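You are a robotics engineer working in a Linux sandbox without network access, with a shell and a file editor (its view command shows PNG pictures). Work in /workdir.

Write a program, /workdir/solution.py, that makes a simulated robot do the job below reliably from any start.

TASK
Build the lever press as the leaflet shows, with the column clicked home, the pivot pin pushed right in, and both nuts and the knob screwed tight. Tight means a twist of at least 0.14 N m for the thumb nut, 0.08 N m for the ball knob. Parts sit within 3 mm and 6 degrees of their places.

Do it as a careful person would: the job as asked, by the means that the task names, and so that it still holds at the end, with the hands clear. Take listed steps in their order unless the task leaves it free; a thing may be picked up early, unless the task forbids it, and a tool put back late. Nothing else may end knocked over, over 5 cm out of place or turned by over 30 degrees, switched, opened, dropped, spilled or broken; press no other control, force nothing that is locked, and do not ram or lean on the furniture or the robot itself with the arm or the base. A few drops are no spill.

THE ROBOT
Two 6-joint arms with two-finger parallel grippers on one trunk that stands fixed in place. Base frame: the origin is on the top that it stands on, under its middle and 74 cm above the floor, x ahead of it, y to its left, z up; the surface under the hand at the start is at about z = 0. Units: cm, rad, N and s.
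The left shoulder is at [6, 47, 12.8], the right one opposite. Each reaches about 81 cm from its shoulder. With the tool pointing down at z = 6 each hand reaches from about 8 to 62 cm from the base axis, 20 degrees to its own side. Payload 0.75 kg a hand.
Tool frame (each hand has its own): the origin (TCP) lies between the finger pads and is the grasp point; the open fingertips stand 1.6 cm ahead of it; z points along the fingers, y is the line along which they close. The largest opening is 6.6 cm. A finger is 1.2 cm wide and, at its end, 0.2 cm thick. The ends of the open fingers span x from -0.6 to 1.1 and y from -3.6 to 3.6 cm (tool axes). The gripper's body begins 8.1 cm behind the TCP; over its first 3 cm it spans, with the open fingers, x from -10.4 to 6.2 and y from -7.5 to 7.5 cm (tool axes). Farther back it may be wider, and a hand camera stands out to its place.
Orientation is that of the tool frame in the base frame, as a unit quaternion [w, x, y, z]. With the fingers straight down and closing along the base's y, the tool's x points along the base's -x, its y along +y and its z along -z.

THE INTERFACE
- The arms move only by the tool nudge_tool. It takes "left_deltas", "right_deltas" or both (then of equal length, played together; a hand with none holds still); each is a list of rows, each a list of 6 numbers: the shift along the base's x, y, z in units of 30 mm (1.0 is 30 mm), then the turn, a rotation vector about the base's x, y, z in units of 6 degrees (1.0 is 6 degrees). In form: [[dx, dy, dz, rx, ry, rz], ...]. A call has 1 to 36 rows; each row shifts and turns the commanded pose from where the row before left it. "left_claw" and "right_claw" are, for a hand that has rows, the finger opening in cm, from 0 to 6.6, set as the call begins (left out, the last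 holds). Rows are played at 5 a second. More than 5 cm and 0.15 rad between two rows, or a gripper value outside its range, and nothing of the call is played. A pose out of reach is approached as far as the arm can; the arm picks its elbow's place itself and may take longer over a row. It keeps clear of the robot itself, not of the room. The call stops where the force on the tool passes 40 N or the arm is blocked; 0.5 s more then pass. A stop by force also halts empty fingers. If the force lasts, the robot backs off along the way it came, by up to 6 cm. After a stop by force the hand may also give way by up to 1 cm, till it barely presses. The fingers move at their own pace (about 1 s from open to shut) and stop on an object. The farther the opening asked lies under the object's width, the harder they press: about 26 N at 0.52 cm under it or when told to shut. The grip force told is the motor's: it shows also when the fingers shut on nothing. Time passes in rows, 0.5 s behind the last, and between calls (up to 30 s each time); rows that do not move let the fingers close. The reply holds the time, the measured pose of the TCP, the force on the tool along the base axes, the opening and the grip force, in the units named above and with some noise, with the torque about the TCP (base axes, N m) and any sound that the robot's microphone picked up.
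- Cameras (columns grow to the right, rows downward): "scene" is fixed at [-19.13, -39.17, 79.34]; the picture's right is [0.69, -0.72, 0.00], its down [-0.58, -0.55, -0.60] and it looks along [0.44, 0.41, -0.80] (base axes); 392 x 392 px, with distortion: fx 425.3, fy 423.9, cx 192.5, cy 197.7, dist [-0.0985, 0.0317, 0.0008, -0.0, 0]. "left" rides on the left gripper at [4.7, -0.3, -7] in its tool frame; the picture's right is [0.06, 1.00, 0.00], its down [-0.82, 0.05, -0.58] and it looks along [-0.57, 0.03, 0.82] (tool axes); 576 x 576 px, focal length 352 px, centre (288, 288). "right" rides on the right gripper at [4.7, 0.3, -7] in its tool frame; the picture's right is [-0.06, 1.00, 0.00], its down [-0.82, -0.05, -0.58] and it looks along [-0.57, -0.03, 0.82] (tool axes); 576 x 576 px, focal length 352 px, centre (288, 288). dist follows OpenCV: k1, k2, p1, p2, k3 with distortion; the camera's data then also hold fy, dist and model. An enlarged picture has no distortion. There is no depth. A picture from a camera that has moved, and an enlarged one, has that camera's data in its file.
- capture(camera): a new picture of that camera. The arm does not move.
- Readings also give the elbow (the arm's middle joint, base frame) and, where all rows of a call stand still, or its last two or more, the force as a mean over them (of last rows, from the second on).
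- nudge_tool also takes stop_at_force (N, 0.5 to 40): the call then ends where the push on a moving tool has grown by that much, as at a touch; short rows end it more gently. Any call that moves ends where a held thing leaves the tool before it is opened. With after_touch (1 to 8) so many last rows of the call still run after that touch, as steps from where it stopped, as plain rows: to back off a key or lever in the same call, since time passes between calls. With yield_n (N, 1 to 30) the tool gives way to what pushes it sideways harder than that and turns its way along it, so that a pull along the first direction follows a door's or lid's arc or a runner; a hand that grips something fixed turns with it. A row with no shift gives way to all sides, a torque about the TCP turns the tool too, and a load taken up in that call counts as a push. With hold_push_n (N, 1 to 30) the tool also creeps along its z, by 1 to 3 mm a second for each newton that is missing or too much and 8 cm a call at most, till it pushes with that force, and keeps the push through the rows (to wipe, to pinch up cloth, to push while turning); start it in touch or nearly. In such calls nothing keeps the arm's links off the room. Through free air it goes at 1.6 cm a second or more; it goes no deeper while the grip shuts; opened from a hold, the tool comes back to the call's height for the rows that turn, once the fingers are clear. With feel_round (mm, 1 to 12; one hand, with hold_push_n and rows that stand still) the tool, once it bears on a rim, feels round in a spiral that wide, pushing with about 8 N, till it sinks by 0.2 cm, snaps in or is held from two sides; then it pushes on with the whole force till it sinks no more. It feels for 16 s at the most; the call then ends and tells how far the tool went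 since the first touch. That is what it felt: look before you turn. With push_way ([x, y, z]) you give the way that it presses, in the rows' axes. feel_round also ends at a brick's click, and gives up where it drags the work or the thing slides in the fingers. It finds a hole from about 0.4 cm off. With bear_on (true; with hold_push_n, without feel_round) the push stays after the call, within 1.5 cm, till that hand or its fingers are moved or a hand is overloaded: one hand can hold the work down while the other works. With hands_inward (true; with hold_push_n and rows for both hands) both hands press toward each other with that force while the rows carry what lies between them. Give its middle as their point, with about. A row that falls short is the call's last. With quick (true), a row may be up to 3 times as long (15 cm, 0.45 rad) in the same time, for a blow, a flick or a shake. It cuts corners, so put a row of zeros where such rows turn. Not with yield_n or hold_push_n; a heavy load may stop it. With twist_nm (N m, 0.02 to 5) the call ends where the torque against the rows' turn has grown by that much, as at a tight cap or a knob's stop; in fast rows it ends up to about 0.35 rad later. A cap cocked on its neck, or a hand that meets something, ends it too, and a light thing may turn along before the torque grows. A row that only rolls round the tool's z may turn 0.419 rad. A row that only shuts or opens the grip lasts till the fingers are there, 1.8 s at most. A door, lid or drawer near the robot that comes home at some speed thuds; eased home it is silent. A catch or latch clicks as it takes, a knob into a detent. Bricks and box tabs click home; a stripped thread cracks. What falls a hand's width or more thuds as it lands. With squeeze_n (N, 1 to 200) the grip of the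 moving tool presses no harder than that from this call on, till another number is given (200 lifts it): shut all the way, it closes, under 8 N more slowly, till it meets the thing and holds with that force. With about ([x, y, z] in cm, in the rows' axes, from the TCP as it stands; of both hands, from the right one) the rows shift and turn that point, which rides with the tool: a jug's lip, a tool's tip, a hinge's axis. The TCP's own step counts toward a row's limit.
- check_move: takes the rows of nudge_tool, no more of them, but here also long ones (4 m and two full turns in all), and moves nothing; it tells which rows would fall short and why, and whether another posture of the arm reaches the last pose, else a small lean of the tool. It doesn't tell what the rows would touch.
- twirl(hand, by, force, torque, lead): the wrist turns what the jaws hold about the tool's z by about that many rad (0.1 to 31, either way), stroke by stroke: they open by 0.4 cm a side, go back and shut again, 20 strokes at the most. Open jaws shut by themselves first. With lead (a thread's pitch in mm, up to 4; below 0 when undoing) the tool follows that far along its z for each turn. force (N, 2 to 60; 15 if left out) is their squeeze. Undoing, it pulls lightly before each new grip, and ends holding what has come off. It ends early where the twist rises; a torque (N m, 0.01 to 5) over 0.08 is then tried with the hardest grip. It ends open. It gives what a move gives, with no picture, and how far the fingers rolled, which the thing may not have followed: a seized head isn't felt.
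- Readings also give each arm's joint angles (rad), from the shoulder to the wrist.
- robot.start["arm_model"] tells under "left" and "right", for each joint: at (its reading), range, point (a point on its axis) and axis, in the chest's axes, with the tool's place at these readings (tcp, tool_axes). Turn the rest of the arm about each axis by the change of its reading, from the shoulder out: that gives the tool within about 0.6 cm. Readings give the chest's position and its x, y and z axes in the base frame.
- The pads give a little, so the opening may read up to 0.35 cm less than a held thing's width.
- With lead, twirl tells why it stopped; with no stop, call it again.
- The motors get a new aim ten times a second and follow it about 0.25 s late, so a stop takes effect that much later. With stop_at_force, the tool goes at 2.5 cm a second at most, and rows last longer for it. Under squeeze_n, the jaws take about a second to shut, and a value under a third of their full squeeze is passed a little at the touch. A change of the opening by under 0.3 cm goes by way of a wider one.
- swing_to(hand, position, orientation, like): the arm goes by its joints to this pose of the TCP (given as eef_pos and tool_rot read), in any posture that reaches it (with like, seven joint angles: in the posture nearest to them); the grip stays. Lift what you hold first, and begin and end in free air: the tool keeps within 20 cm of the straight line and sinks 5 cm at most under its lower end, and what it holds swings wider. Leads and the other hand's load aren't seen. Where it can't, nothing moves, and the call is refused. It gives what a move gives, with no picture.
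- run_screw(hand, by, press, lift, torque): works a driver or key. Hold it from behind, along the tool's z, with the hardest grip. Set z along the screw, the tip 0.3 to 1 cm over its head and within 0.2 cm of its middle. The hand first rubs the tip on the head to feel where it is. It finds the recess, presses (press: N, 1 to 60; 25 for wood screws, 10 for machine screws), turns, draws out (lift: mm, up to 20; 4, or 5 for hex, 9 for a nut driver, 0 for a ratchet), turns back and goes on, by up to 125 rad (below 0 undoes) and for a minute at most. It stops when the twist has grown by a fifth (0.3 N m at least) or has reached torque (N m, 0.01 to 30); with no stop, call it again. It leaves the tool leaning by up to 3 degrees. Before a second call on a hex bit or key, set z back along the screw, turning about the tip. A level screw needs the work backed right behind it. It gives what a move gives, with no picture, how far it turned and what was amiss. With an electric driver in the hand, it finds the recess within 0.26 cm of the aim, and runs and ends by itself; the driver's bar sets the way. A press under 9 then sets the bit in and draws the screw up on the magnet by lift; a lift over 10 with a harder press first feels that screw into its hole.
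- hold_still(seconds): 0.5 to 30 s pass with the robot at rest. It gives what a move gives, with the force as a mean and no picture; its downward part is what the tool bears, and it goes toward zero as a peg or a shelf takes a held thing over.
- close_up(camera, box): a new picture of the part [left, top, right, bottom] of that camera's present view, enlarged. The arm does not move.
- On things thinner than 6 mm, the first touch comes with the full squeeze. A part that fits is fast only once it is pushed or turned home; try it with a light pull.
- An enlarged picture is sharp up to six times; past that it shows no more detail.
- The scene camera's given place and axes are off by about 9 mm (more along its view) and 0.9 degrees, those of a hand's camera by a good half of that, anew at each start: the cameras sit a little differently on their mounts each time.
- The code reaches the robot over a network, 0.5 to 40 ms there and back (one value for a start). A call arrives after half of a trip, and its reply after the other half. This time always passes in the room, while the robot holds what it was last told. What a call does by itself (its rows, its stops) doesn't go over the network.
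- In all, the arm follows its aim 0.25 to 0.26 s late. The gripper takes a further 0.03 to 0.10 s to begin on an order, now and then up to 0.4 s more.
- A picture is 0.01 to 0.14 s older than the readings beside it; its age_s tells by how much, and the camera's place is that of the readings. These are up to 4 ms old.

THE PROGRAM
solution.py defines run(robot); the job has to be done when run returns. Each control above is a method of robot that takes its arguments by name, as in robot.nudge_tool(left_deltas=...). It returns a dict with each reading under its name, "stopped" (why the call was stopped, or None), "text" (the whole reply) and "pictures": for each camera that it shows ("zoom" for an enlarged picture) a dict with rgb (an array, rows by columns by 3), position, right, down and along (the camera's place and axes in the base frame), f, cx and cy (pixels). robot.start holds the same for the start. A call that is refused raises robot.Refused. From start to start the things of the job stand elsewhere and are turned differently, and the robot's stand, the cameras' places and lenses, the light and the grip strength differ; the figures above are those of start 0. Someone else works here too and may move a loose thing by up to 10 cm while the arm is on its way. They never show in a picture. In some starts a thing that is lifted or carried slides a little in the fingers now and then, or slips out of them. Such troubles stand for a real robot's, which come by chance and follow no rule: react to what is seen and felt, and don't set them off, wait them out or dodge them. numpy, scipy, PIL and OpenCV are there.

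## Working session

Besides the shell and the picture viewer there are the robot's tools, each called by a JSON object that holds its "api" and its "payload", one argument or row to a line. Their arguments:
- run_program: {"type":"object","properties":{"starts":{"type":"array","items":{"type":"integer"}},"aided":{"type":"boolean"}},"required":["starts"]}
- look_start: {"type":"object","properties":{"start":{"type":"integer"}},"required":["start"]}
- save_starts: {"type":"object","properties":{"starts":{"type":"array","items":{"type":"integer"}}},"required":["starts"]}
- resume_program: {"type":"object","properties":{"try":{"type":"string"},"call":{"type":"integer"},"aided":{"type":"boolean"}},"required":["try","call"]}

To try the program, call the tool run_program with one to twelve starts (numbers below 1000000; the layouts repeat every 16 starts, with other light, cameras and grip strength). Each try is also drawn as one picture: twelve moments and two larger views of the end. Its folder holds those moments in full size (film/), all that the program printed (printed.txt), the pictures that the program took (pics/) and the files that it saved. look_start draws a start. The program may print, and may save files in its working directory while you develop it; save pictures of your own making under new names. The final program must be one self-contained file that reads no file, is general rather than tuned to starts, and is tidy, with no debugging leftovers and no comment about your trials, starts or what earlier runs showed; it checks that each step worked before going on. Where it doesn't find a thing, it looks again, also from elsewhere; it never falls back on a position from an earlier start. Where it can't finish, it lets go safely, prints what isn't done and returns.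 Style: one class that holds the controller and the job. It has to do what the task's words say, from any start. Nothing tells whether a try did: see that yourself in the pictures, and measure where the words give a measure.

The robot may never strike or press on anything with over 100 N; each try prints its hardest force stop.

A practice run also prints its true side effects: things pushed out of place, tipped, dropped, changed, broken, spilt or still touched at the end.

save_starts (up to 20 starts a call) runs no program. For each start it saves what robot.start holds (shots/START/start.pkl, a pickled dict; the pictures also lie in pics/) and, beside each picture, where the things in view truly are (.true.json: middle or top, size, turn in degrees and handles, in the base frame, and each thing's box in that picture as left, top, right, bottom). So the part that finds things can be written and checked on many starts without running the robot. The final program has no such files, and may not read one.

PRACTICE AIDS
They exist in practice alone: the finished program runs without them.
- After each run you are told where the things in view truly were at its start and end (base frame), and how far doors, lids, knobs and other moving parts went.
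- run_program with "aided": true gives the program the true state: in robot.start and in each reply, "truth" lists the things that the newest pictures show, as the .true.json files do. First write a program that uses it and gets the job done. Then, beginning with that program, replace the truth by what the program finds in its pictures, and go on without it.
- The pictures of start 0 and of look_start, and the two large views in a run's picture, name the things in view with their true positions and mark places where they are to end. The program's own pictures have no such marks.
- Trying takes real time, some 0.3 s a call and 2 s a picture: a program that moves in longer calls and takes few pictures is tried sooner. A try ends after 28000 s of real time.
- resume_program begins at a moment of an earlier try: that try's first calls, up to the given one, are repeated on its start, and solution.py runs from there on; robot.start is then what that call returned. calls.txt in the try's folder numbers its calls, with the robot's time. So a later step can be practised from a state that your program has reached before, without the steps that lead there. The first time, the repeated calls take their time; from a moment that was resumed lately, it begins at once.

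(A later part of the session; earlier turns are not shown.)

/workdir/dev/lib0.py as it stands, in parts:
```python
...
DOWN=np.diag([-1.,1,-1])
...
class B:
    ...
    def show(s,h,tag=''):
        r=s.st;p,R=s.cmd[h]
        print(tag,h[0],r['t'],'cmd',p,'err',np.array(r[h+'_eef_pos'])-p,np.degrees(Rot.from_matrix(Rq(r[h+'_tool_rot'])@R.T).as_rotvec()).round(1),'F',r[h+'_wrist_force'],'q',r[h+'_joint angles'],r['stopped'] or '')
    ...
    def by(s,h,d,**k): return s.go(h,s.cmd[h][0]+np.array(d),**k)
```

```bash
cd /workdir; cat runs/003_start0/printed.txt | sed 's/  */ /g; s/, /,/g'
```

```text
 l 1.7 cmd [25. 30. 25.] err [ 0.38 -0.55 0.22] [ 0.1 0. -0.1] F [9.0,-10.7,6.4] q [0.737,-0.318,0.0,1.822,0.0,1.641,0.735] 
 r 4.1 cmd [20. 0. 12.] err [ 0.13 -0.61 0.38] [-0.1 0.9 -0.3] F [-6.0,-20.5,-3.5] q [1.269,0.473,0.0,1.246,0.014,1.429,0.225] 
still
 r 4.8 cmd [20. 0. 12.] err [ 0.13 -0.56 0.37] [-0.1 0.9 -0.3] F [-5.9,-20.9,-3.0] q [1.269,0.475,0.0,1.243,0.014,1.429,0.223] 
 r 5.5 cmd [20. 0. 12.] err [ 0.13 -0.54 0.38] [-0.1 0.9 -0.3] F [-5.4,-19.2,-3.5] q [1.269,0.475,0.0,1.243,0.014,1.429,0.222] 
 r 6.2 cmd [20. 0. 12.] err [ 0.13 -0.52 0.39] [-0.1 0.9 -0.3] F [-4.6,-18.7,-2.5] q [1.271,0.476,0.0,1.241,0.014,1.429,0.222] 
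 r 7.0 cmd [20. 0. 12.] err [ 0.15 -0.5 0.4 ] [ 0.1 0.8 -0.1] F [-4.8,-16.2,-2.1] q [1.271,0.476,0.0,1.241,0.014,1.429,0.222] 
 r 9.5 cmd [20. 0. 12.] err [ 0.14 -0.42 0.4 ] [ 0.2 0.9 -0.1] F [-3.4,-14.4,-1.2] q [1.271,0.476,0.0,1.239,0.014,1.429,0.222] 
 r 12.0 cmd [20. 0. 12.] err [ 0.14 -0.38 0.4 ] [ 0.2 0.9 -0.1] F [-3.0,-12.2,-0.4] q [1.271,0.478,0.0,1.237,0.014,1.429,0.222] 
 r 14.5 cmd [20. 0. 12.] err [ 0.13 -0.34 0.39] [ 0.2 0.9 -0.1] F [-3.3,-9.8,-1.0] q [1.271,0.478,0.0,1.237,0.014,1.429,0.222] 
[0.1,0,0]
 r 15.2 cmd [20.1 0. 12. ] err [ 0.03 -0.33 0.39] [ 0.2 0.8 -0.1] F [-3.0,-8.8,-0.2] q [1.271,0.478,0.0,1.236,0.014,1.428,0.222] 
 r 15.9 cmd [20.2 0. 12. ] err [-0.06 -0.31 0.38] [0.2 0.8 0. ] F [-1.1,-3.3,2.5] q [1.271,0.478,0.0,1.236,0.014,1.428,0.22] 
 r 16.6 cmd [20.3 0. 12. ] err [-0.16 -0.3 0.37] [0.2 0.8 0.1] F [-4.7,-14.5,-2.2] q [1.271,0.48,0.0,1.236,0.014,1.428,0.218] 
 r 17.4 cmd [20.4 0. 12. ] err [-0.24 -0.27 0.24] [0.2 0.9 0.2] F [-7.0,-20.4,-4.3] q [1.271,0.483,0.0,1.236,0.014,1.428,0.218] 
 r 18.1 cmd [20.5 0. 12. ] err [-0.26 -0.29 0.26] [0.2 0.9 0.2] F [-7.4,-19.5,-4.9] q [1.269,0.483,0.0,1.234,0.016,1.428,0.216] 
 r 18.8 cmd [20.6 0. 12. ] err [-0.28 -0.29 0.27] [0.2 0.9 0.2] F [-5.3,-16.4,-4.0] q [1.267,0.483,0.0,1.234,0.016,1.428,0.215] 
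 r 19.7 cmd [20.7 0. 12. ] err [-0.26 -0.29 0.32] [0.2 0.8 0.2] F [-6.4,-17.3,-3.7] q [1.265,0.483,0.0,1.232,0.016,1.428,0.211] 
 r 20.4 cmd [20.8 0. 12. ] err [-0.33 -0.29 0.32] [0.3 0.7 0.3] F [-5.7,-14.9,-2.3] q [1.265,0.483,0.0,1.23,0.016,1.428,0.211] 
 r 21.2 cmd [20.9 0. 12. ] err [-0.3 -0.31 0.33] [0.3 0.7 0.3] F [-6.6,-19.6,-3.9] q [1.262,0.483,0.0,1.23,0.016,1.428,0.208] 
 r 21.9 cmd [21. 0. 12.] err [-0.33 -0.27 0.29] [0.3 0.7 0.3] F [-6.9,-21.9,-4.9] q [1.26,0.485,0.0,1.229,0.016,1.428,0.208] 
[-0.1,0,0]
 r 22.6 cmd [20.9 0. 12. ] err [-0.22 -0.25 0.3 ] [0.3 0.7 0.3] F [-7.2,-20.9,-4.4] q [1.26,0.487,0.0,1.227,0.016,1.428,0.208] 
 r 23.3 cmd [20.8 0. 12. ] err [-0.12 -0.24 0.3 ] [0.3 0.7 0.3] F [-4.6,-11.3,-1.7] q [1.26,0.487,0.0,1.227,0.016,1.428,0.208] 
 r 24.1 cmd [20.7 0. 12. ] err [-0.02 -0.23 0.3 ] [0.3 0.7 0.3] F [-1.2,-7.1,-0.2] q [1.26,0.487,0.0,1.227,0.016,1.428,0.208] 
 r 24.8 cmd [20.6 0. 12. ] err [ 0.08 -0.23 0.29] [0.3 0.7 0.3] F [-2.5,-7.0,1.3] q [1.26,0.487,0.0,1.225,0.016,1.428,0.208] 
 r 25.5 cmd [20.5 0. 12. ] err [ 0.11 -0.2 0.31] [0.4 0.7 0.2] F [-1.3,-7.8,-1.1] q [1.262,0.487,0.0,1.225,0.016,1.428,0.209] 
 r 26.2 cmd [20.4 0. 12. ] err [ 0.11 -0.16 0.29] [0.4 0.7 0.2] F [-1.1,-7.1,-1.4] q [1.264,0.487,0.0,1.225,0.016,1.428,0.211] 
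 r 26.9 cmd [20.3 0. 12. ] err [ 0.1 -0.14 0.27] [0.4 0.7 0.2] F [2.7,2.7,3.3] q [1.267,0.489,0.0,1.225,0.016,1.428,0.215] 
 r 27.7 cmd [20.2 0. 12. ] err [ 0.16 -0.14 0.26] [0.2 0.8 0.2] F [2.7,8.0,4.1] q [1.267,0.489,0.0,1.225,0.016,1.428,0.215] 
 r 28.4 cmd [20.1 0. 12. ] err [ 0.14 -0.11 0.26] [0.2 0.8 0.2] F [2.3,3.7,3.8] q [1.271,0.489,0.0,1.225,0.016,1.428,0.218] 
 r 29.1 cmd [20. 0. 12.] err [ 0.12 -0.06 0.24] [0.2 0.8 0.2] F [3.3,6.6,4.2] q [1.272,0.489,0.0,1.227,0.016,1.428,0.22] 
[0,0.1,0]
 r 29.8 cmd [20. 0.1 12. ] err [ 0.05 -0.16 0.22] [0.2 0.8 0.2] F [0.7,-2.6,1.9] q [1.274,0.489,0.0,1.227,0.016,1.428,0.222] 
 r 30.5 cmd [20. 0.2 12. ] err [ 0.03 -0.25 0.22] [0.2 0.8 0.2] F [-3.0,-12.5,-1.5] q [1.274,0.489,0.0,1.227,0.016,1.428,0.223] 
 r 31.3 cmd [20. 0.3 12. ] err [ 0.02 -0.33 0.22] [0.2 0.8 0.2] F [-5.4,-22.2,-6.0] q [1.274,0.489,0.0,1.225,0.016,1.428,0.223] 
 r 32.0 cmd [20. 0.4 12. ] err [ 0.05 -0.33 0.35] [0.2 0.8 0.2] F [-7.6,-21.7,-4.6] q [1.274,0.49,0.0,1.218,0.016,1.433,0.223] 
 r 32.7 cmd [20. 0.5 12. ] err [ 0.08 -0.29 0.26] [0.2 0.8 0.2] F [-5.7,-22.7,-4.4] q [1.274,0.497,0.0,1.21,0.016,1.435,0.223] 
 r 33.4 cmd [20. 0.6 12. ] err [ 0.08 -0.37 0.27] [0.2 0.8 0.2] F [-6.1,-21.4,-4.9] q [1.276,0.497,0.0,1.21,0.016,1.435,0.223] 
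 r 34.1 cmd [20. 0.7 12. ] err [ 0.02 -0.36 0.29] [0.2 0.8 0.2] F [-6.0,-22.1,-5.4] q [1.276,0.501,0.0,1.203,0.016,1.438,0.225] 
 r 34.9 cmd [20. 0.8 12. ] err [ 0. -0.38 0.28] [0.2 0.8 0.2] F [-6.1,-22.9,-5.2] q [1.278,0.504,0.0,1.199,0.016,1.44,0.227] 
 r 35.6 cmd [20. 0.9 12. ] err [ 0.01 -0.32 0.2 ] [0.2 0.8 0.2] F [-6.0,-23.3,-5.2] q [1.278,0.511,0.0,1.189,0.016,1.442,0.227] 
 r 36.3 cmd [20. 1. 12.] err [ 0. -0.42 0.23] [0.2 0.8 0.2] F [-6.5,-22.7,-5.7] q [1.278,0.511,0.0,1.189,0.016,1.443,0.227] 
[0,-0.1,0]
 r 37.0 cmd [20. 0.9 12. ] err [ 0. -0.3 0.24] [0.2 0.8 0.2] F [-5.4,-20.8,-4.3] q [1.279,0.511,0.0,1.187,0.016,1.443,0.227] 
 r 37.8 cmd [20. 0.8 12. ] err [-0.01 -0.19 0.25] [0.3 0.8 0.2] F [-0.7,-5.6,0.4] q [1.279,0.511,0.0,1.187,0.016,1.443,0.227] 
 r 38.5 cmd [20. 0.7 12. ] err [-0.01 -0.09 0.24] [0.2 0.8 0.2] F [0.0,1.1,2.3] q [1.279,0.511,0.0,1.187,0.016,1.443,0.227] 
 r 39.2 cmd [20. 0.6 12. ] err [-0.02 -0.03 0.15] [0.2 0.9 0.1] F [2.6,10.7,5.6] q [1.279,0.511,0.0,1.19,0.016,1.442,0.227] 
 r 39.9 cmd [20. 0.5 12. ] err [-0.06 -0.08 -0.11] [-0.2 1. 0.1] F [4.1,13.8,4.7] q [1.279,0.511,0.0,1.199,0.016,1.44,0.227] 
 r 40.6 cmd [20. 0.4 12. ] err [-0.08 -0.03 -0.26] [-0.3 1. 0.1] F [4.5,15.3,3.9] q [1.279,0.511,0.0,1.204,0.016,1.436,0.227] 
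 r 41.4 cmd [20. 0.3 12. ] err [-0.13 -0.09 -0.54] [-0.6 1.1 0.1] F [3.6,18.1,4.9] q [1.279,0.511,0.0,1.215,0.016,1.433,0.227] 
 r 42.1 cmd [20. 0.2 12. ] err [-0.16 -0.12 -0.76] [-0.9 1.2 0.1] F [5.4,20.0,3.4] q [1.279,0.511,0.0,1.222,0.016,1.431,0.227] 
 r 42.8 cmd [20. 0.1 12. ] err [-0.19 -0.11 -0.89] [-1. 1.3 0.1] F [6.4,20.9,3.6] q [1.279,0.511,0.0,1.227,0.016,1.428,0.227] 
 r 43.5 cmd [20. 0. 12.] err [-0.19 -0.06 -0.99] [-1.1 1.2 0.1] F [6.0,22.0,2.7] q [1.279,0.511,0.0,1.23,0.016,1.426,0.227] 
[0,0,-0.1]
 r 44.2 cmd [20. 0. 11.9] err [-0.15 -0.06 -0.9 ] [-1.1 1.2 0.2] F [5.7,21.5,2.8] q [1.278,0.51,0.0,1.232,0.016,1.424,0.225] 
 r 45.0 cmd [20. 0. 11.8] err [-0.14 -0.08 -0.8 ] [-1.1 1.2 0.2] F [5.5,20.9,1.7] q [1.278,0.51,0.0,1.232,0.016,1.424,0.225] 
 r 45.7 cmd [20. 0. 11.7] err [-0.16 -0.06 -0.69] [-0.9 1.2 0.1] F [6.0,18.9,3.6] q [1.278,0.51,0.0,1.232,0.016,1.422,0.225] 
 r 46.4 cmd [20. 0. 11.6] err [-0.15 -0.1 -0.76] [-1. 1.3 0.2] F [5.1,15.4,2.0] q [1.278,0.51,0.0,1.237,0.016,1.419,0.225] 
 r 47.1 cmd [20. 0. 11.5] err [-0.13 -0.06 -0.67] [-0.8 1.1 0.1] F [5.7,19.0,3.2] q [1.278,0.51,0.0,1.237,0.016,1.415,0.225] 
 r 47.8 cmd [20. 0. 11.4] err [-0.15 -0.1 -0.69] [-0.9 1.2 0.1] F [5.5,18.3,2.6] q [1.278,0.51,0.0,1.244,0.016,1.41,0.225] 
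 r 48.6 cmd [20. 0. 11.3] err [-0.15 -0.15 -0.79] [-0.9 1.2 0.1] F [5.6,20.2,3.3] q [1.278,0.508,0.0,1.25,0.016,1.405,0.225] 
 r 49.3 cmd [20. 0. 11.2] err [-0.15 -0.16 -0.69] [-0.9 1.2 0.1] F [5.0,19.7,3.2] q [1.278,0.508,0.0,1.251,0.016,1.405,0.225] 
 r 50.0 cmd [20. 0. 11.1] err [-0.13 -0.1 -0.6 ] [-0.8 1.1 0.1] F [4.9,17.7,2.8] q [1.278,0.508,0.0,1.251,0.016,1.4,0.225] 
 r 50.7 cmd [20. 0. 11.] err [-0.12 -0.13 -0.6 ] [-0.8 1.1 0.1] F [5.8,18.6,4.1] q [1.278,0.508,0.0,1.257,0.016,1.396,0.225] 
[0,0,0.1]
 r 51.5 cmd [20. 0. 11.1] err [-0.12 -0.15 -0.71] [-0.8 1.1 0.1] F [3.1,13.1,0.8] q [1.278,0.508,0.0,1.257,0.016,1.396,0.225] 
 r 52.2 cmd [20. 0. 11.2] err [-0.12 -0.16 -0.81] [-0.8 1.1 0.1] F [4.2,14.0,-0.4] q [1.278,0.508,0.0,1.257,0.016,1.396,0.225] 
 r 52.9 cmd [20. 0. 11.3] err [-0.15 -0.22 -0.9 ] [-0.9 1.2 0.1] F [-0.4,1.2,-3.5] q [1.276,0.508,0.0,1.257,0.016,1.4,0.225] 
 r 53.6 cmd [20. 0. 11.4] err [-0.15 -0.23 -0.98] [-0.9 1.2 0.1] F [0.8,2.9,-4.5] q [1.276,0.506,0.0,1.257,0.016,1.4,0.225] 
 r 54.3 cmd [20. 0. 11.5] err [-0.16 -0.31 -1.05] [-1.1 1.2 0.1] F [-1.1,-1.5,-5.9] q [1.276,0.506,0.0,1.257,0.016,1.403,0.225] 
 r 55.0 cmd [20. 0. 11.6] err [-0.16 -0.33 -1.12] [-1.1 1.2 0.1] F [-1.7,-4.1,-6.4] q [1.276,0.506,0.0,1.257,0.016,1.405,0.225] 
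 r 55.9 cmd [20. 0. 11.7] err [-0.18 -0.38 -1.19] [-1.3 1.4 0.2] F [-1.7,-6.3,-8.5] q [1.276,0.506,0.0,1.255,0.016,1.41,0.225] 
 r 56.6 cmd [20. 0. 11.8] err [-0.18 -0.33 -1.16] [-1.3 1.3 0.2] F [-2.6,-8.0,-7.3] q [1.276,0.506,0.0,1.251,0.016,1.412,0.225] 
 r 57.3 cmd [20. 0. 11.9] err [-0.17 -0.29 -1.09] [-1.3 1.3 0.2] F [-2.9,-9.5,-7.7] q [1.276,0.506,0.0,1.246,0.016,1.417,0.225] 
 r 58.0 cmd [20. 0. 12.] err [-0.17 -0.29 -1.16] [-1.1 1.2 0.2] F [-1.2,-2.5,-6.2] q [1.276,0.506,0.0,1.244,0.016,1.417,0.225] 
[0,0,-4]
 r 60.2 cmd [20. 0. 8.] err [-0.09 -0.1 0.63] [0.7 0.7 0. ] F [1.3,5.2,6.1] q [1.276,0.506,0.0,1.319,0.016,1.311,0.223] 
 r 60.9 cmd [20. 0. 8.] err [-0.09 -0.11 0.6 ] [0.7 0.7 0. ] F [0.9,2.8,5.7] q [1.276,0.506,0.0,1.319,0.016,1.311,0.223] 
 r 62.4 cmd [20. 0. 8.] err [-0.13 -0.13 0.6 ] [0.5 0.7 0. ] F [1.4,4.2,5.0] q [1.276,0.506,0.0,1.321,0.016,1.309,0.223] 
[0,0,4]
 r 64.5 cmd [20. 0. 12.] err [-0.18 -0.41 -1.33] [-1.5 1.4 0.2] F [-2.7,-6.8,-9.1] q [1.276,0.506,0.0,1.25,0.016,1.419,0.223] 
 r 65.2 cmd [20. 0. 12.] err [-0.16 -0.38 -1.19] [-1.4 1.3 0.1] F [-2.3,-7.1,-8.0] q [1.276,0.506,0.0,1.246,0.016,1.421,0.223] 
 r 66.8 cmd [20. 0. 12.] err [-0.13 -0.34 -1.14] [-1.3 1.4 0.1] F [-1.7,-3.6,-7.2] q [1.276,0.504,0.0,1.244,0.016,1.421,0.223] 
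[0,-4,0]
 r 68.9 cmd [20. -4. 12.] err [-0.19 -0.02 -1.02] [-1.3 1.4 0.2] F [6.8,21.3,1.2] q [1.253,0.38,0.0,1.442,0.016,1.349,0.199] 
 r 69.6 cmd [20. -4. 12.] err [-0.18 -0.09 -0.96] [-1.3 1.4 0.2] F [6.1,19.7,1.0] q [1.251,0.379,0.0,1.443,0.016,1.349,0.197] 
 r 71.1 cmd [20. -4. 12.] err [-0.17 -0.11 -0.95] [-1.3 1.4 0.2] F [4.4,17.8,0.3] q [1.251,0.379,0.0,1.445,0.016,1.349,0.197] 
[0,4,0]
 r 73.2 cmd [20. 0. 12.] err [ 0.03 -0.49 0.25] [0.3 0.8 0.2] F [-5.1,-21.2,-5.1] q [1.271,0.471,0.0,1.253,0.016,1.419,0.22] 
 r 74.0 cmd [20. 0. 12.] err [ 0.03 -0.47 0.25] [0.3 0.8 0.2] F [-5.7,-20.1,-5.6] q [1.272,0.473,0.0,1.251,0.016,1.419,0.22] 
 r 75.5 cmd [20. 0. 12.] err [ 0.03 -0.44 0.27] [0.3 0.8 0.2] F [-6.0,-18.7,-3.8] q [1.272,0.473,0.0,1.25,0.016,1.419,0.22] 
[4,0,0]
 r 77.6 cmd [24. 0. 12.] err [-0.38 -0.26 0.26] [0.3 0.8 0.2] F [-9.5,-21.5,-5.7] q [1.204,0.525,0.0,1.162,0.016,1.456,0.152] 
 r 78.3 cmd [24. 0. 12.] err [-0.34 -0.23 0.28] [0.3 0.8 0.2] F [-8.5,-21.7,-5.4] q [1.204,0.527,0.0,1.159,0.016,1.457,0.15] 
 r 79.8 cmd [24. 0. 12.] err [-0.32 -0.21 0.3 ] [0.3 0.8 0.2] F [-8.7,-18.9,-4.2] q [1.203,0.527,0.0,1.159,0.016,1.457,0.15] 
[-4,0,0]
 r 82.0 cmd [20. 0. 12.] err [ 0.11 -0.18 -1.2 ] [-1.4 1.3 0. ] F [7.8,24.4,2.1] q [1.272,0.517,0.0,1.229,0.016,1.429,0.22] 
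 r 82.7 cmd [20. 0. 12.] err [ 0.1 -0.19 -1.19] [-1.4 1.3 0. ] F [7.3,23.3,2.9] q [1.272,0.515,0.0,1.23,0.016,1.428,0.22] 
 r 84.2 cmd [20. 0. 12.] err [ 0.08 -0.21 -1.18] [-1.4 1.3 0. ] F [7.8,22.1,2.4] q [1.272,0.515,0.0,1.23,0.016,1.428,0.22] 
```

```bash
cd /workdir; cat >> dev/lib0.py <<'E'

def Rx(a): c,s=np.cos(a),np.sin(a); return np.array([[1,0,0],[0,c,-s],[0,s,c]])
def Ry(a): c,s=np.cos(a),np.sin(a); return np.array([[c,0,s],[0,1,0],[-s,0,c]])
def Rz(a): c,s=np.cos(a),np.sin(a); return np.array([[c,-s,0],[s,c,0],[0,0,1]])
L1=np.hypot(30,5.955);OFF=np.arctan2(5.955,30);L2=30.0;L3=20.0
def SH(h): return np.array([6,47 if h=='left' else -47,12.8])
def SG(h): return -1 if h=='left' else 1
def fk(h,q):
    s=SG(h);R=Rz(s*q[0]);p=SH(h)+R@Ry(q[1]+OFF)@[0,0,L1]
    R=R@Ry(q[1]+q[2]);p=p+R@[0,0,L2]
    R=R@Rz(s*q[3])@Ry(q[4])@Rz(s*q[5]);return p+R@[0,0,L3],R
def ik(h,p,R):
    s=SG(h);w=p-R[:,2]*L3-SH(h);a=np.arctan2(w[1],w[0]);r=np.hypot(w[0],w[1]);d=np.linalg.norm(w)
    c=(d*d-L1**2-L2**2)/(2*L1*L2)
    if abs(c)>1: return None
    e=np.arccos(c);u=np.arctan2(r,w[2])-np.arctan2(L2*np.sin(e),L1+L2*np.cos(e))
    M=(Rz(a)@Ry(u+e)).T@R
    return np.array([s*a,u-OFF,e+OFF,s*np.arctan2(M[1,2],M[0,2]),np.arccos(M[2,2]),s*np.arctan2(M[2,1],-M[2,0])])
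def jgo(b,h,p,R,**k):
    q0=ik(h,*b.cmd[h]);q1=ik(h,np.array(p,float),R)
    n=int(np.ceil(max(np.abs(q1-q0)/[.06,.06,.08,.1,.1,.1]).max() if 0 else (np.abs(q1-q0)/[.05,.05,.07,.08,.08,.09]).max()))+1
    rows=[];p0,R0=b.cmd[h]
    for i in range(1,n+1):
        p1,R1=fk(h,q0+(q1-q0)*i/n)
        rows.append(list((p1-p0)/3)+list(np.degrees(Rot.from_matrix(R1@R0.T).as_rotvec())/6));p0,R0=p1,R1
    rows+=[[0]*6]*2
    for i in range(0,len(rows),36): b.st=b.r.nudge_tool(**{h+'_deltas':rows[i:i+36]},**k)
    b.cmd[h]=(p0,R0)
def proj(c,P):
    d=np.array(P)-c['position'];z=d@c['along']
    return np.stack([c['cx']+c['f']*(d@c['right'])/z,c['cy']+c['f']*(d@c['down'])/z],-1)
E
cat > tmp/t.py <<'E'
import sys; sys.path.insert(0,'/workdir/dev')
from lib0 import *
np.set_printoptions(precision=3)
E=[]
for s in range(16):
    d=pickle.load(open(f'shots/{s}/start.pkl','rb'))
    for h in ('left','right'):
        m=d['arm_model'][h];q=np.delete(m['at'],2);p,R=fk(h,q)
        E.append([*(p-[0,0,12.8]-m['tcp']),np.abs(R.T-m['tool_axes']).max(),np.abs(ik(h,p,R)-q).max(),*(p-d[h+'_eef_pos'])])
print(np.mean(E,0),np.std(E,0))
print(fk('right',[1.319, 0.768,0.293, -0.499, 1.901, 1.1]))
E
python3 tmp/t.py
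cat > solution.py <<'E'
import sys; sys.path.insert(0,'/workdir/dev')
from lib0 import *
def run(robot):
    b=B(robot);T={t['name']:t for t in robot.start['truth']}
    out=[]
    for h,names in (('left',['press base','die plate','thumb nut','brass nest','square column','press head']),('right',['guide bush','return spring','wooden holder','steel ram','red lever','pivot pin','ball knob'])):
        o='left' if h=='right' else 'right'
        jgo(b,o,[28,-45*SG(o),25],DOWN)
        for n in names:
            t=T[n];c=np.array(t['centre']);a0=np.arctan2(*(c-SH(h))[1::-1])
            for k,(da,ang,tilt) in enumerate(((0,5,-12),(0,50,12),(1.3,40,5),(-1.3,40,5),(2.6,30,0))):
                R=Rz(a0+da)@Ry(-np.radians(tilt))@DOWN
                hz=23.5-c[2]
                cam=c+Rz(a0+da)@[-hz*np.tan(np.radians(ang)),0,hz]
                p=cam-R@[4.7,0,-6.9]
                q=ik(h,p,R)
                if q is None or np.hypot(p[0],p[1])<20 or (p[0]>36 and abs(p[1])<35) or np.linalg.norm((p-R[:,2]*20-SH(h))[:2])<10 or abs(q[5])>3 or abs(q[0])>2 or q[4]>2.15: continue
                jgo(b,h,p,R);b.show(h,n)
                pic=robot.capture(camera=h)['pictures'][h]
                u=proj(pic,c);w=max(48,352*(np.linalg.norm(t['size'])/2+1.5)/np.linalg.norm(c-cam))
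                w=min(w,288);u=np.clip(u,w,576-w)
                z=robot.close_up(camera=h,box=[int(u[0]-w),int(u[1]-w),int(u[0]-w)+int(2*w),int(u[1]-w)+int(2*w)])['pictures']['zoom']
                out.append(dict(name=n,k=k,h=h,pic=pic,zoom=z,st={a:v for a,v in b.st.items() if a not in('pictures','truth')},truth=t))
    pickle.dump(out[:len(out)//2],open('v1.pkl','wb'));pickle.dump(out[len(out)//2:],open('v2.pkl','wb'))
    print('\n'*40)
E
```

```text
[-0.008 -0.    -0.029  0.001  0.    -0.01   0.004 -0.028] [0.003 0.003 0.003 0.    0.    0.01  0.01  0.008]
(array([28.161,  2.806, 27.217]), array([[-0.883, -0.011,  0.469],
       [-0.01 ,  1.   ,  0.006],
       [-0.469,  0.   , -0.883]]))
```

{"api": "run_program", "payload": {
  "starts": [12],
  "aided": true
}}

```text
start 12: the program ran to its end; ended at 269 s after 125 calls; force stops 0; side effects: none; picture: runs/004_start12/film.png
truly, at the start (base frame, cm): press base middle [30.7, 0.9, 1.9], turned -57.0 degrees; die plate middle [22.9, 26.3, 0.5], turned -35.0 degrees; brass nest middle [36.1, 21.3, 1.2], turned -84.0 degrees; press head middle [45.3, 13.5, 4.4], turned -92.0 degrees; guide bush middle [17.1, 0.4, 1.9], turned -144.0 degrees; return spring middle [41.0, -16.4, 1.1], turned 84.0 degrees; steel ram middle [39.1, -25.9, 5.2], turned -61.0 degrees; finger guard middle [41.6, -30.4, 3.4], turned -61.0 degrees; red lever middle [30.6, -28.2, 1.6], turned -89.0 degrees; pivot pin middle [16.0, -30.2, 0.9], turned -65.0 degrees; thumb nut middle [30.9, 38.9, 0.7], turned -179.0 degrees; thumb nut middle [27.2, 46.6, 0.7], turned -146.0 degrees; square column middle [38.4, 28.6, 5.6], turned -102.0 degrees; ball knob middle [26.1, -36.4, 1.4], turned 101.0 degrees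; wooden holder middle [40.3, -28.1, 1.5], turned -61.0 degrees; leaflet middle [61.8, 2.1, 13.3], turned -90.0 degrees
truly, at the end (base frame, cm): press base middle [30.7, 0.9, 1.9], turned -57.0 degrees; die plate middle [22.9, 26.3, 0.5], turned -35.0 degrees; brass nest middle [36.1, 21.3, 1.2], turned -84.0 degrees; press head middle [45.3, 13.5, 4.4], turned -92.0 degrees; guide bush middle [17.1, 0.4, 1.9], turned -144.0 degrees; return spring middle [41.0, -16.4, 1.1], turned 84.0 degrees; steel ram middle [39.1, -25.9, 5.2], turned -61.0 degrees; finger guard middle [41.6, -30.4, 3.4], turned -61.0 degrees; red lever middle [30.6, -28.2, 1.6], turned -89.0 degrees; pivot pin middle [16.0, -30.2, 0.9], turned -65.0 degrees; thumb nut middle [30.9, 38.9, 0.7], turned -179.0 degrees; thumb nut middle [27.2, 46.6, 0.7], turned -146.0 degrees; square column middle [38.4, 28.6, 5.6], turned -102.0 degrees; ball knob middle [26.1, -36.4, 1.4], turned 101.0 degrees; wooden holder middle [40.3, -28.1, 1.5], turned -61.0 degrees
  1.7 -2.9] F [-15.7, 0.1, -6.3] q [0.098, 0.093, 0.0, 1.649, 0.096, 1.436, -1.67] 
wooden holder r 159.8 cmd [ 31.09 -18.68  17.04] err [ 0.21 -0.48 -0.63] [-1.4 -0.  -2.4] F [8.4, 9.3, -0.9] q [0.887, 0.094, 0.0, 1.672, -0.103, 1.408, 1.744] 
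steel ram r 164.8 cmd [ 25.8  -34.38  17.73] err [ 0.11 -0.37  0.19] [ 0.7  1.2 -2.3] F [8.5, 7.4, 6.6] q [0.534, -0.539, 0.0, 2.248, 0.019, 1.234, 0.005] 
steel ram r 169.7 cmd [ 42.04 -35.53  17.04] err [-0.13 -0.62  0.18] [ 0.2  1.8 -2.8] F [-14.9, -2.2, -5.1] q [0.241, 0.086, 0.0, 1.656, 0.099, 1.431, -1.595] 
steel ram r 178.8 cmd [ 31.61 -19.16  17.04] err [ 0.28 -0.49 -0.59] [-1.3 -0.1 -2.6] F [6.5, 5.4, -3.0] q [0.866, 0.089, 0.0, 1.677, -0.101, 1.398, 1.66] 
red lever r 183.7 cmd [ 31.59 -27.44  15.77] err [ 0.26 -0.36 -0.35] [-0.6  0.4 -2.8] F [12.0, 10.0, -1.2] q [0.637, 0.054, 0.0, 1.77, 0.003, 1.539, 0.033] 
red lever r 189.0 cmd [ 35.48 -40.35  17.04] err [ 0.2  -0.41 -0.19] [-0.   3.1 -2.8] F [16.2, 3.2, 4.6] q [0.145, -0.117, 0.0, 1.911, 0.096, 1.419, -1.775] 
red lever r 198.9 cmd [ 20.16 -20.3   17.04] err [ 0.21 -0.5  -0.16] [-1.  -0.7 -2.3] F [6.0, 9.7, 0.1] q [1.138, -0.155, 0.0, 1.948, -0.105, 1.382, 1.845] 
pivot pin r 204.2 cmd [ 16.61 -29.18  15.77] err [ 0.23 -0.43  0.15] [-0.2  0.3 -2.8] F [6.0, 12.7, 2.6] q [1.009, -0.335, 0.0, 2.164, 0.005, 1.529, 0.019] 
pivot pin r 210.1 cmd [ 25.46 -40.09  17.04] err [ 0.2  -0.47  0.21] [-0.8  2.6 -2.5] F [12.1, 3.6, 5.6] q [0.243, -0.431, 0.0, 2.185, 0.077, 1.475, -2.058] 
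pivot pin r 221.2 cmd [  2.8  -26.6   17.04] err [ 0.08 -0.45  0.27] [-0.2 -1.4 -2.5] F [-0.9, 10.5, 4.0] q [1.819, -0.475, 0.0, 2.213, -0.094, 1.457, 2.142] 
pivot pin r 233.6 cmd [ 23.36 -26.25  16.6 ] err [-0.06 -0.8   0.28] [-1.6  0.9 -2.6] F [-6.3, -6.3, -4.8] q [0.862, -0.271, 0.0, 2.058, -0.007, 1.384, -2.724] 
ball knob r 240.9 cmd [ 27.19 -35.83  15.77] err [ 0.2  -0.45  0.59] [ 0.7 -0.9 -2.4] F [-2.3, -0.1, 1.6] q [0.459, -0.241, 0.0, 2.059, 0.007, 1.513, 0.014] 
ball knob r 246.5 cmd [ 28.92 -49.36  17.04] err [ 0.26 -0.53  0.14] [ 0.7  2.6 -2.7] F [13.3, -0.6, 5.8] q [-0.197, -0.346, 0.0, 2.119, 0.087, 1.445, -1.95] 
ball knob r 256.9 cmd [ 17.   -26.75  17.04] err [ 0.2  -0.43  0.13] [-1.  -0.6 -2.3] F [5.2, 7.4, -0.9] q [1.14, -0.387, 0.0, 2.152, -0.096, 1.424, 2.011] 
ball knob r 269.2 cmd [ 34.15 -36.85  16.6 ] err [-0.25 -0.53  0.18] [-1.2  1.6 -2.7] F [-12.7, -2.6, -3.7] q [0.339, -0.166, 0.0, 1.96, -0.009, 1.382, -2.698]
```

```bash
cd /workdir; cut -c1-110 runs/004_start12/printed.txt | awk 'NR%4==1' | head -10; mkdir -p data; cp runs/004_start12/v?.pkl data/; cat > dev/sheet.py <<'E'
import pickle,numpy as np,cv2,sys
def sheet(ims,path,n=3,s=576):
    ims=[cv2.resize(i,(s,s),interpolation=cv2.INTER_AREA) for i in ims]
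    while len(ims)%n: ims.append(np.zeros_like(ims[0]))
    cv2.imwrite(path,np.vstack([np.hstack(ims[i:i+n]) for i in range(0,len(ims),n)])[...,::-1])
def gam(im,g=0.7): return (255*(im/255.)**g).astype(np.uint8)
E
python3 -c "
import sys; sys.path.insert(0,'dev')
from sheet import *
V=pickle.load(open('data/v1.pkl','rb'))+pickle.load(open('data/v2.pkl','rb'))
print([(i,v['name'][-4:],v['k']) for i,v in enumerate(V)])
sheet([gam(v['zoom']['rgb'][::-1,::-1]) for v in V if v['name'] in ('press base','die plate','press head')],'tmp/a.png',4,480)
"
```

```text
press base l 7.7 cmd [21.39 18.27 17.73] err [ 0.09 -0.02 -0.06] [0.4 1.4 0.1] F [6.6, -13.0, 2.9] q [1.065, -
die plate l 37.6 cmd [24.12 17.81 16.6 ] err [-0.07  0.32  0.44] [ 1.4 -0.3 -0.2] F [-5.3, 12.3, -5.4] q [1.02
thumb nut l 74.0 cmd [34.37 42.1  16.6 ] err [-0.4   0.11  0.36] [ 1.1  0.9 -0. ] F [-11.4, 3.5, -5.6] q [0.18
square column l 96.1 cmd [31.5  21.73 17.04] err [-0.21  0.23  0.21] [ 0.2 -0.7 -0.2] F [-8.3, 11.9, -6.0] q [
guide bush r 124.9 cmd [28.36 -5.77 17.04] err [-0.29 -0.2   0.09] [-1.3  1.5 -0.2] F [-11.0, -18.6, -7.9] q [
wooden holder r 145.7 cmd [ 22.62 -37.84  17.73] err [ 0.17 -0.44  0.34] [ 1.   0.8 -2.7] F [8.8, 6.4, 7.1] q 
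steel ram r 169.7 cmd [ 42.04 -35.53  17.04] err [-0.13 -0.62  0.18] [ 0.2  1.8 -2.8] F [-14.9, -2.2, -5.1] q 
red lever r 198.9 cmd [ 20.16 -20.3   17.04] err [ 0.21 -0.5  -0.16] [-1.  -0.7 -2.3] F [6.0, 9.7, 0.1] q [1.1
pivot pin r 233.6 cmd [ 23.36 -26.25  16.6 ] err [-0.06 -0.8   0.28] [-1.6  0.9 -2.6] F [-6.3, -6.3, -4.8] q [
ball knob r 269.2 cmd [ 34.15 -36.85  16.6 ] err [-0.25 -0.53  0.18] [-1.2  1.6 -2.7] F [-12.7, -2.6, -3.7] q 
[(0, 'base', 1), (1, 'late', 0), (2, 'late', 2), (3, 'late', 3), (4, 'late', 4), (5, ' nut', 0), (6, ' nut', 2), (7, ' nut', 3), (8, ' nut', 4), (9, 'nest', 1), (10, 'nest', 2), (11, 'lumn', 1), (12, 'lumn', 2), (13, 'lumn', 3), (14, 'head', 1), (15, 'bush', 1), (16, 'bush', 2), (17, 'bush', 4), (18, 'ring', 1), (19, 'ring', 3), (20, 'lder', 1), (21, 'lder', 2), (22, 'lder', 3), (23, ' ram', 1), (24, ' ram', 2), (25, ' ram', 3), (26, 'ever', 0), (27, 'ever', 2), (28, 'ever', 3), (29, ' pin', 0), (30, ' pin', 2), (31, ' pin', 3), (32, ' pin', 4), (33, 'knob', 0), (34, 'knob', 2), (35, 'knob', 3), (36, 'knob', 4)]
```

View /workdir/tmp/a.png

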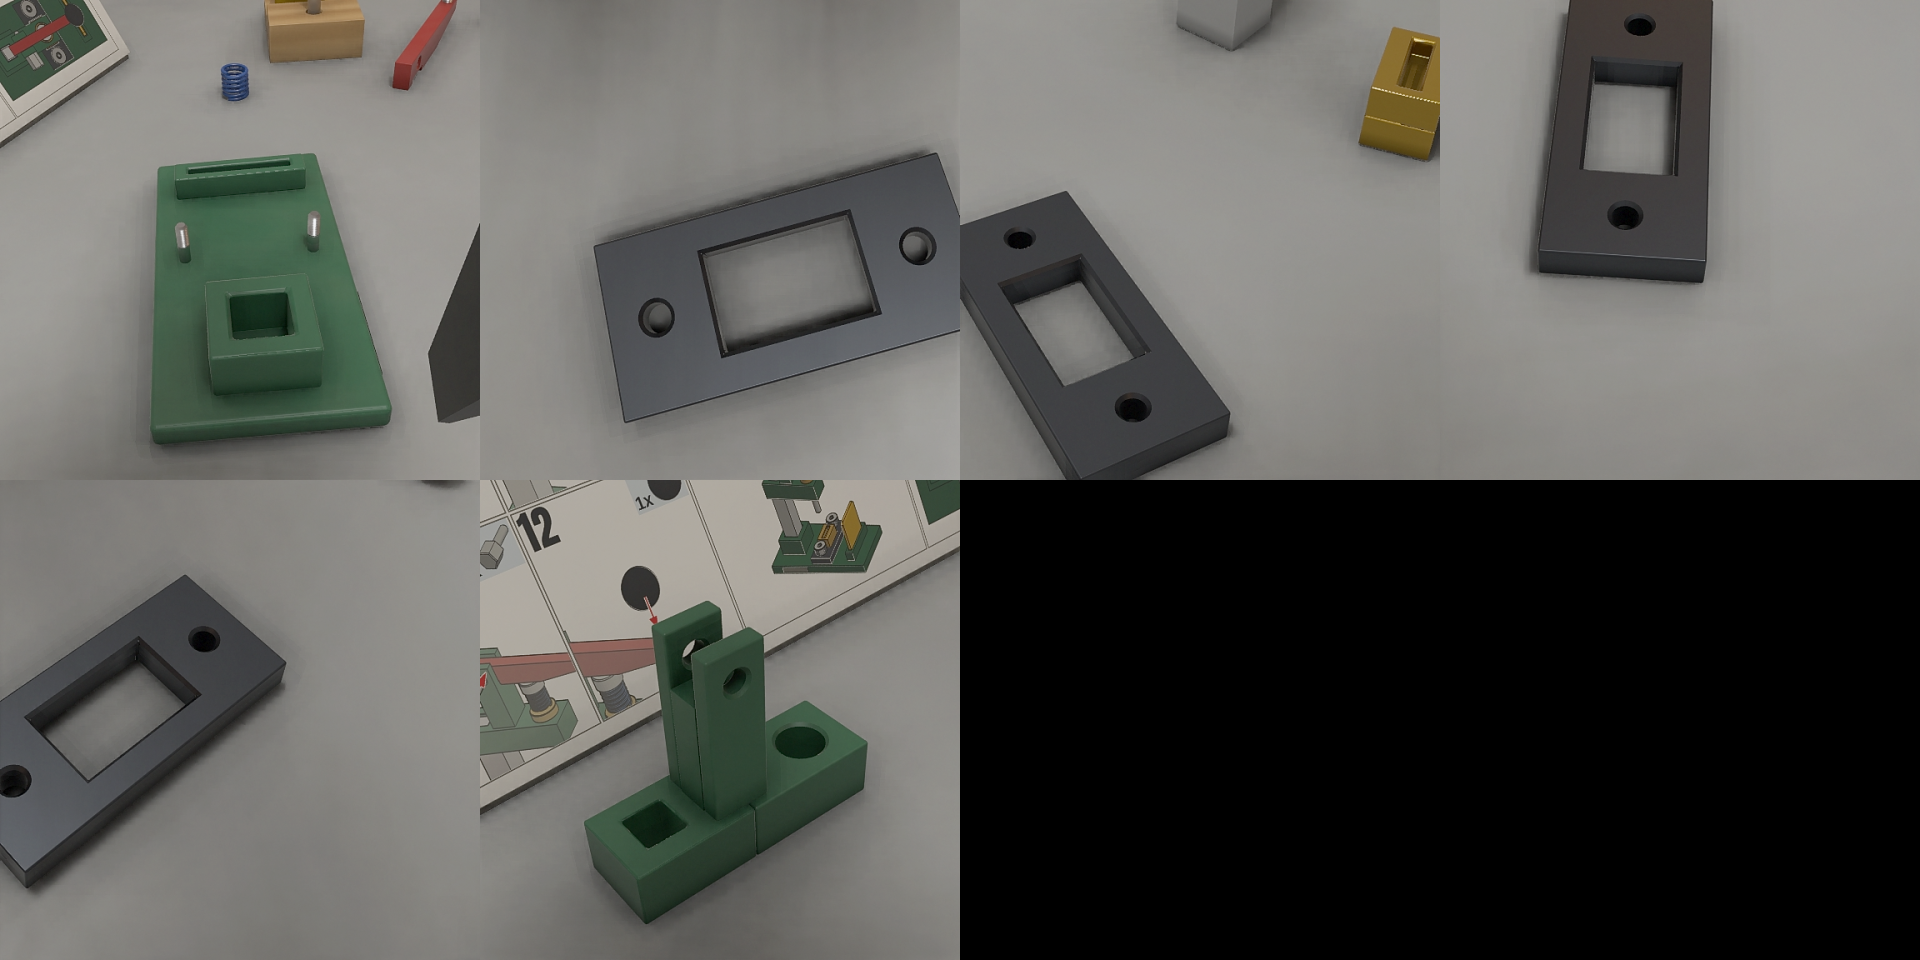

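```bash
cd /workdir; python3 -c "
import sys; sys.path.insert(0,'dev')
from sheet import *
V=pickle.load(open('data/v1.pkl','rb'))+pickle.load(open('data/v2.pkl','rb'))
sheet([gam(V[i]['zoom']['rgb'][::-1,::-1]) for i in (5,7,9,10,11,13,15,16,18,19,20,21,22,23,26,27,28,29,31,32,33,35,12,17)],'tmp/a.png',6,330)
"
```

```text
(no output)
```

View /workdir/tmp/a.png

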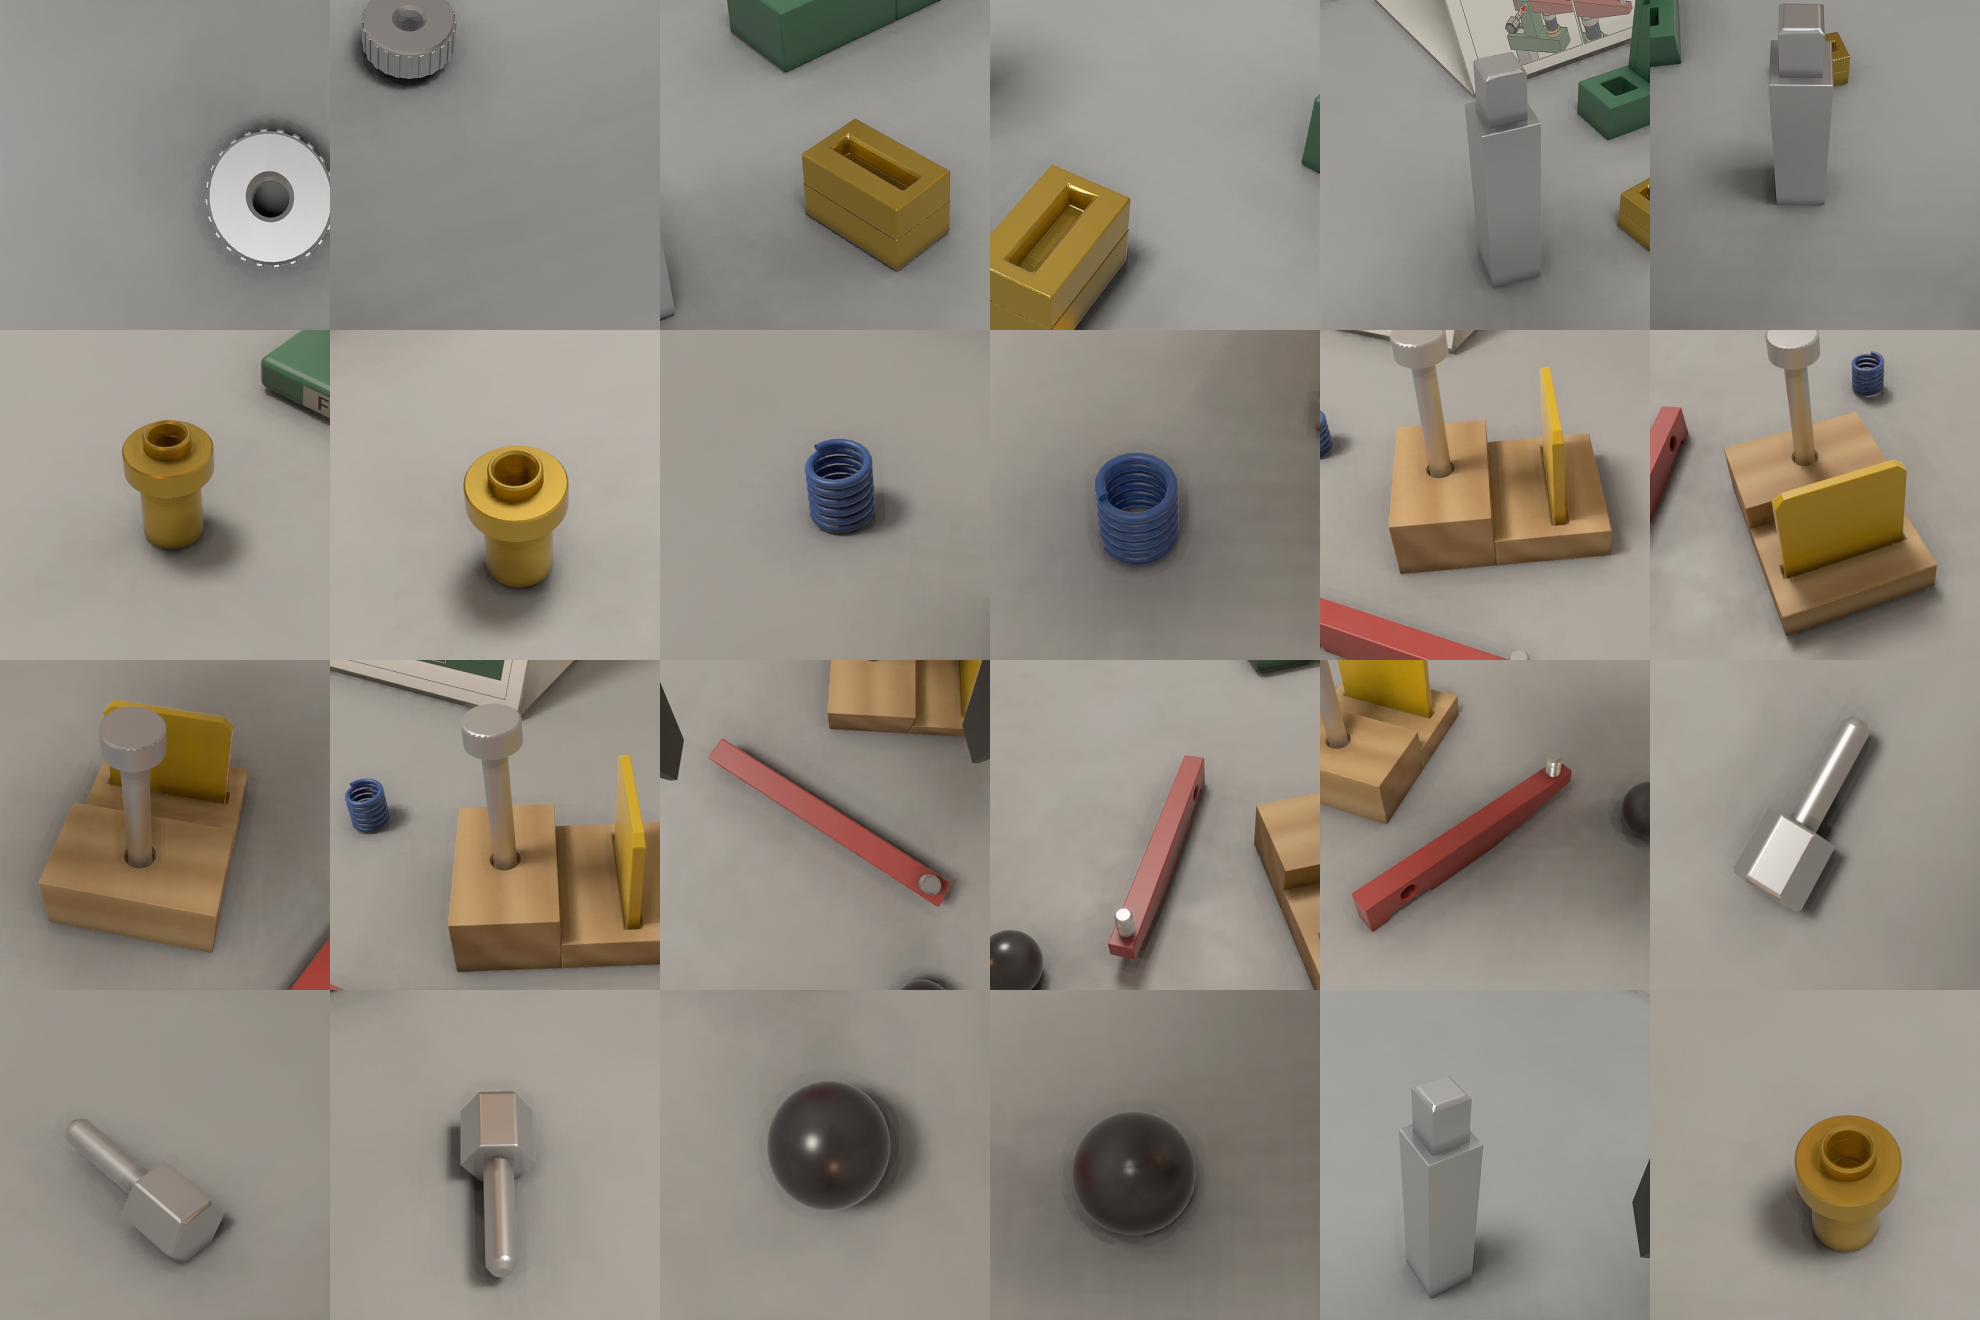

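```bash
cd /workdir; cat > solution.py <<'E'
import sys; sys.path.insert(0,'/workdir/dev')
from lib0 import *
def run(robot):
    b=B(robot);T={t['name']:t for t in robot.start['truth']}
    out=[];rng=np.random.default_rng(int(robot.start['left_eef_pos'][0]*100))
    lx=T['leaflet']['centre'][0]
    def enc(p): p=dict(p);p['rgb']=cv2.imencode('.png',p['rgb'])[1];return p
    def rec(n,h,zoom=None):
        pic=robot.capture(camera=h)['pictures'][h];z=None
        if zoom is not None:
            c,size=zoom;u=proj(pic,c);w=max(48,352*size/2/np.linalg.norm(c-pic['position'])+30)
            w=int(min(w,288));u=np.clip(u,w,576-w).astype(int)
            z=enc(robot.close_up(camera=h,box=[int(u[0]-w),int(u[1]-w),int(u[0]+w),int(u[1]+w)])['pictures']['zoom'])
        out.append(dict(name=n,h=h,pic=enc(pic),zoom=z,st={a:v for a,v in b.st.items() if a not in('pictures','truth')},cmd=b.cmd[h]))
    def ok(h,p,R):
        q=ik(h,p,R)
        if q is None: return False
        far=p+R@[-11,0,-10];w=p-R[:,2]*20
        return not(min(np.hypot(*p[:2]),np.hypot(*w[:2]),np.hypot(*far[:2])+5)<19 or (max(p[0],far[0]-8)>lx-12 and abs(p[1])<40) or not 20<np.linalg.norm(w-SH(h))<59 or np.linalg.norm((w-SH(h))[:2])<16 or np.linalg.norm((p-SH(h))[:2])<20 or abs(q[5])>2.9 or abs(q[0])>1.9 or q[4]>2.1 or q[4]<0.4 or abs(q[3])>1.5)
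    for h,names in (('left',['press base','press head','thumb nut','square column']),('right',['press base','guide bush','wooden holder','red lever','pivot pin','ball knob'])):
        o='left' if h=='right' else 'right'
        jgo(b,o,[28,-50*SG(o),25],DOWN)
        for n in names:
            t=T.get(n)
            if t is None: continue
            c=np.array(t['centre']);L=[]
            for i in range(3000):
                az=rng.uniform(-np.pi,np.pi);ang=rng.uniform(0,72) if i%2 else rng.uniform(55,75);zc=rng.uniform(17,32)
                tilt=ang-rng.uniform(12,35)
                R=Rz(az)@Ry(-np.radians(tilt))@Rx(rng.uniform(-.2,.2))@DOWN
                cam=c+Rz(az)@[-(zc-c[2])*np.tan(np.radians(ang)),0,zc-c[2]];p=cam-R@[4.7,0,-6.9]
                if p[2]>15 and np.linalg.norm(cam-c)<48 and ok(h,p,R): L.append((ik(h,p,R)[5],p,R))
                if len(L)>=(12 if n=='press base' else 5): break
            for _,p,R in sorted(L,key=lambda l:l[0]):
                jgo(b,h,p,R);rec(n,h,(c,np.linalg.norm(t['size'])))
        jgo(b,h,[30,-42*SG(h),25],DOWN)
        for w in (6.6,4.5,2.2,0,6.6):
            b.by(h,[0,0,0],n=6,quiet=True,**{h+'_claw':w});rec('fingers',h)
    for k,(yaw,w) in enumerate(((0,6.6),(0,1),(np.pi/2,1),(np.pi/2,6.6),(np.pi*.98,3))):
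        jgo(b,'right',[28,-15,22],Rz(yaw)@DOWN,right_claw=w)
        jgo(b,'left',[28,8,27],Rz(-np.pi/2)@Ry(-np.radians(65))@DOWN)
        rec('other','left');out[-1]['ocmd']=b.cmd['right']
    for i in range(0,len(out),30): pickle.dump(out[i:i+30],open(f'v{i//30}.pkl','wb'))
    pickle.dump(robot.start['truth'],open('truth.pkl','wb'))
E
```

```text
(no output)
```

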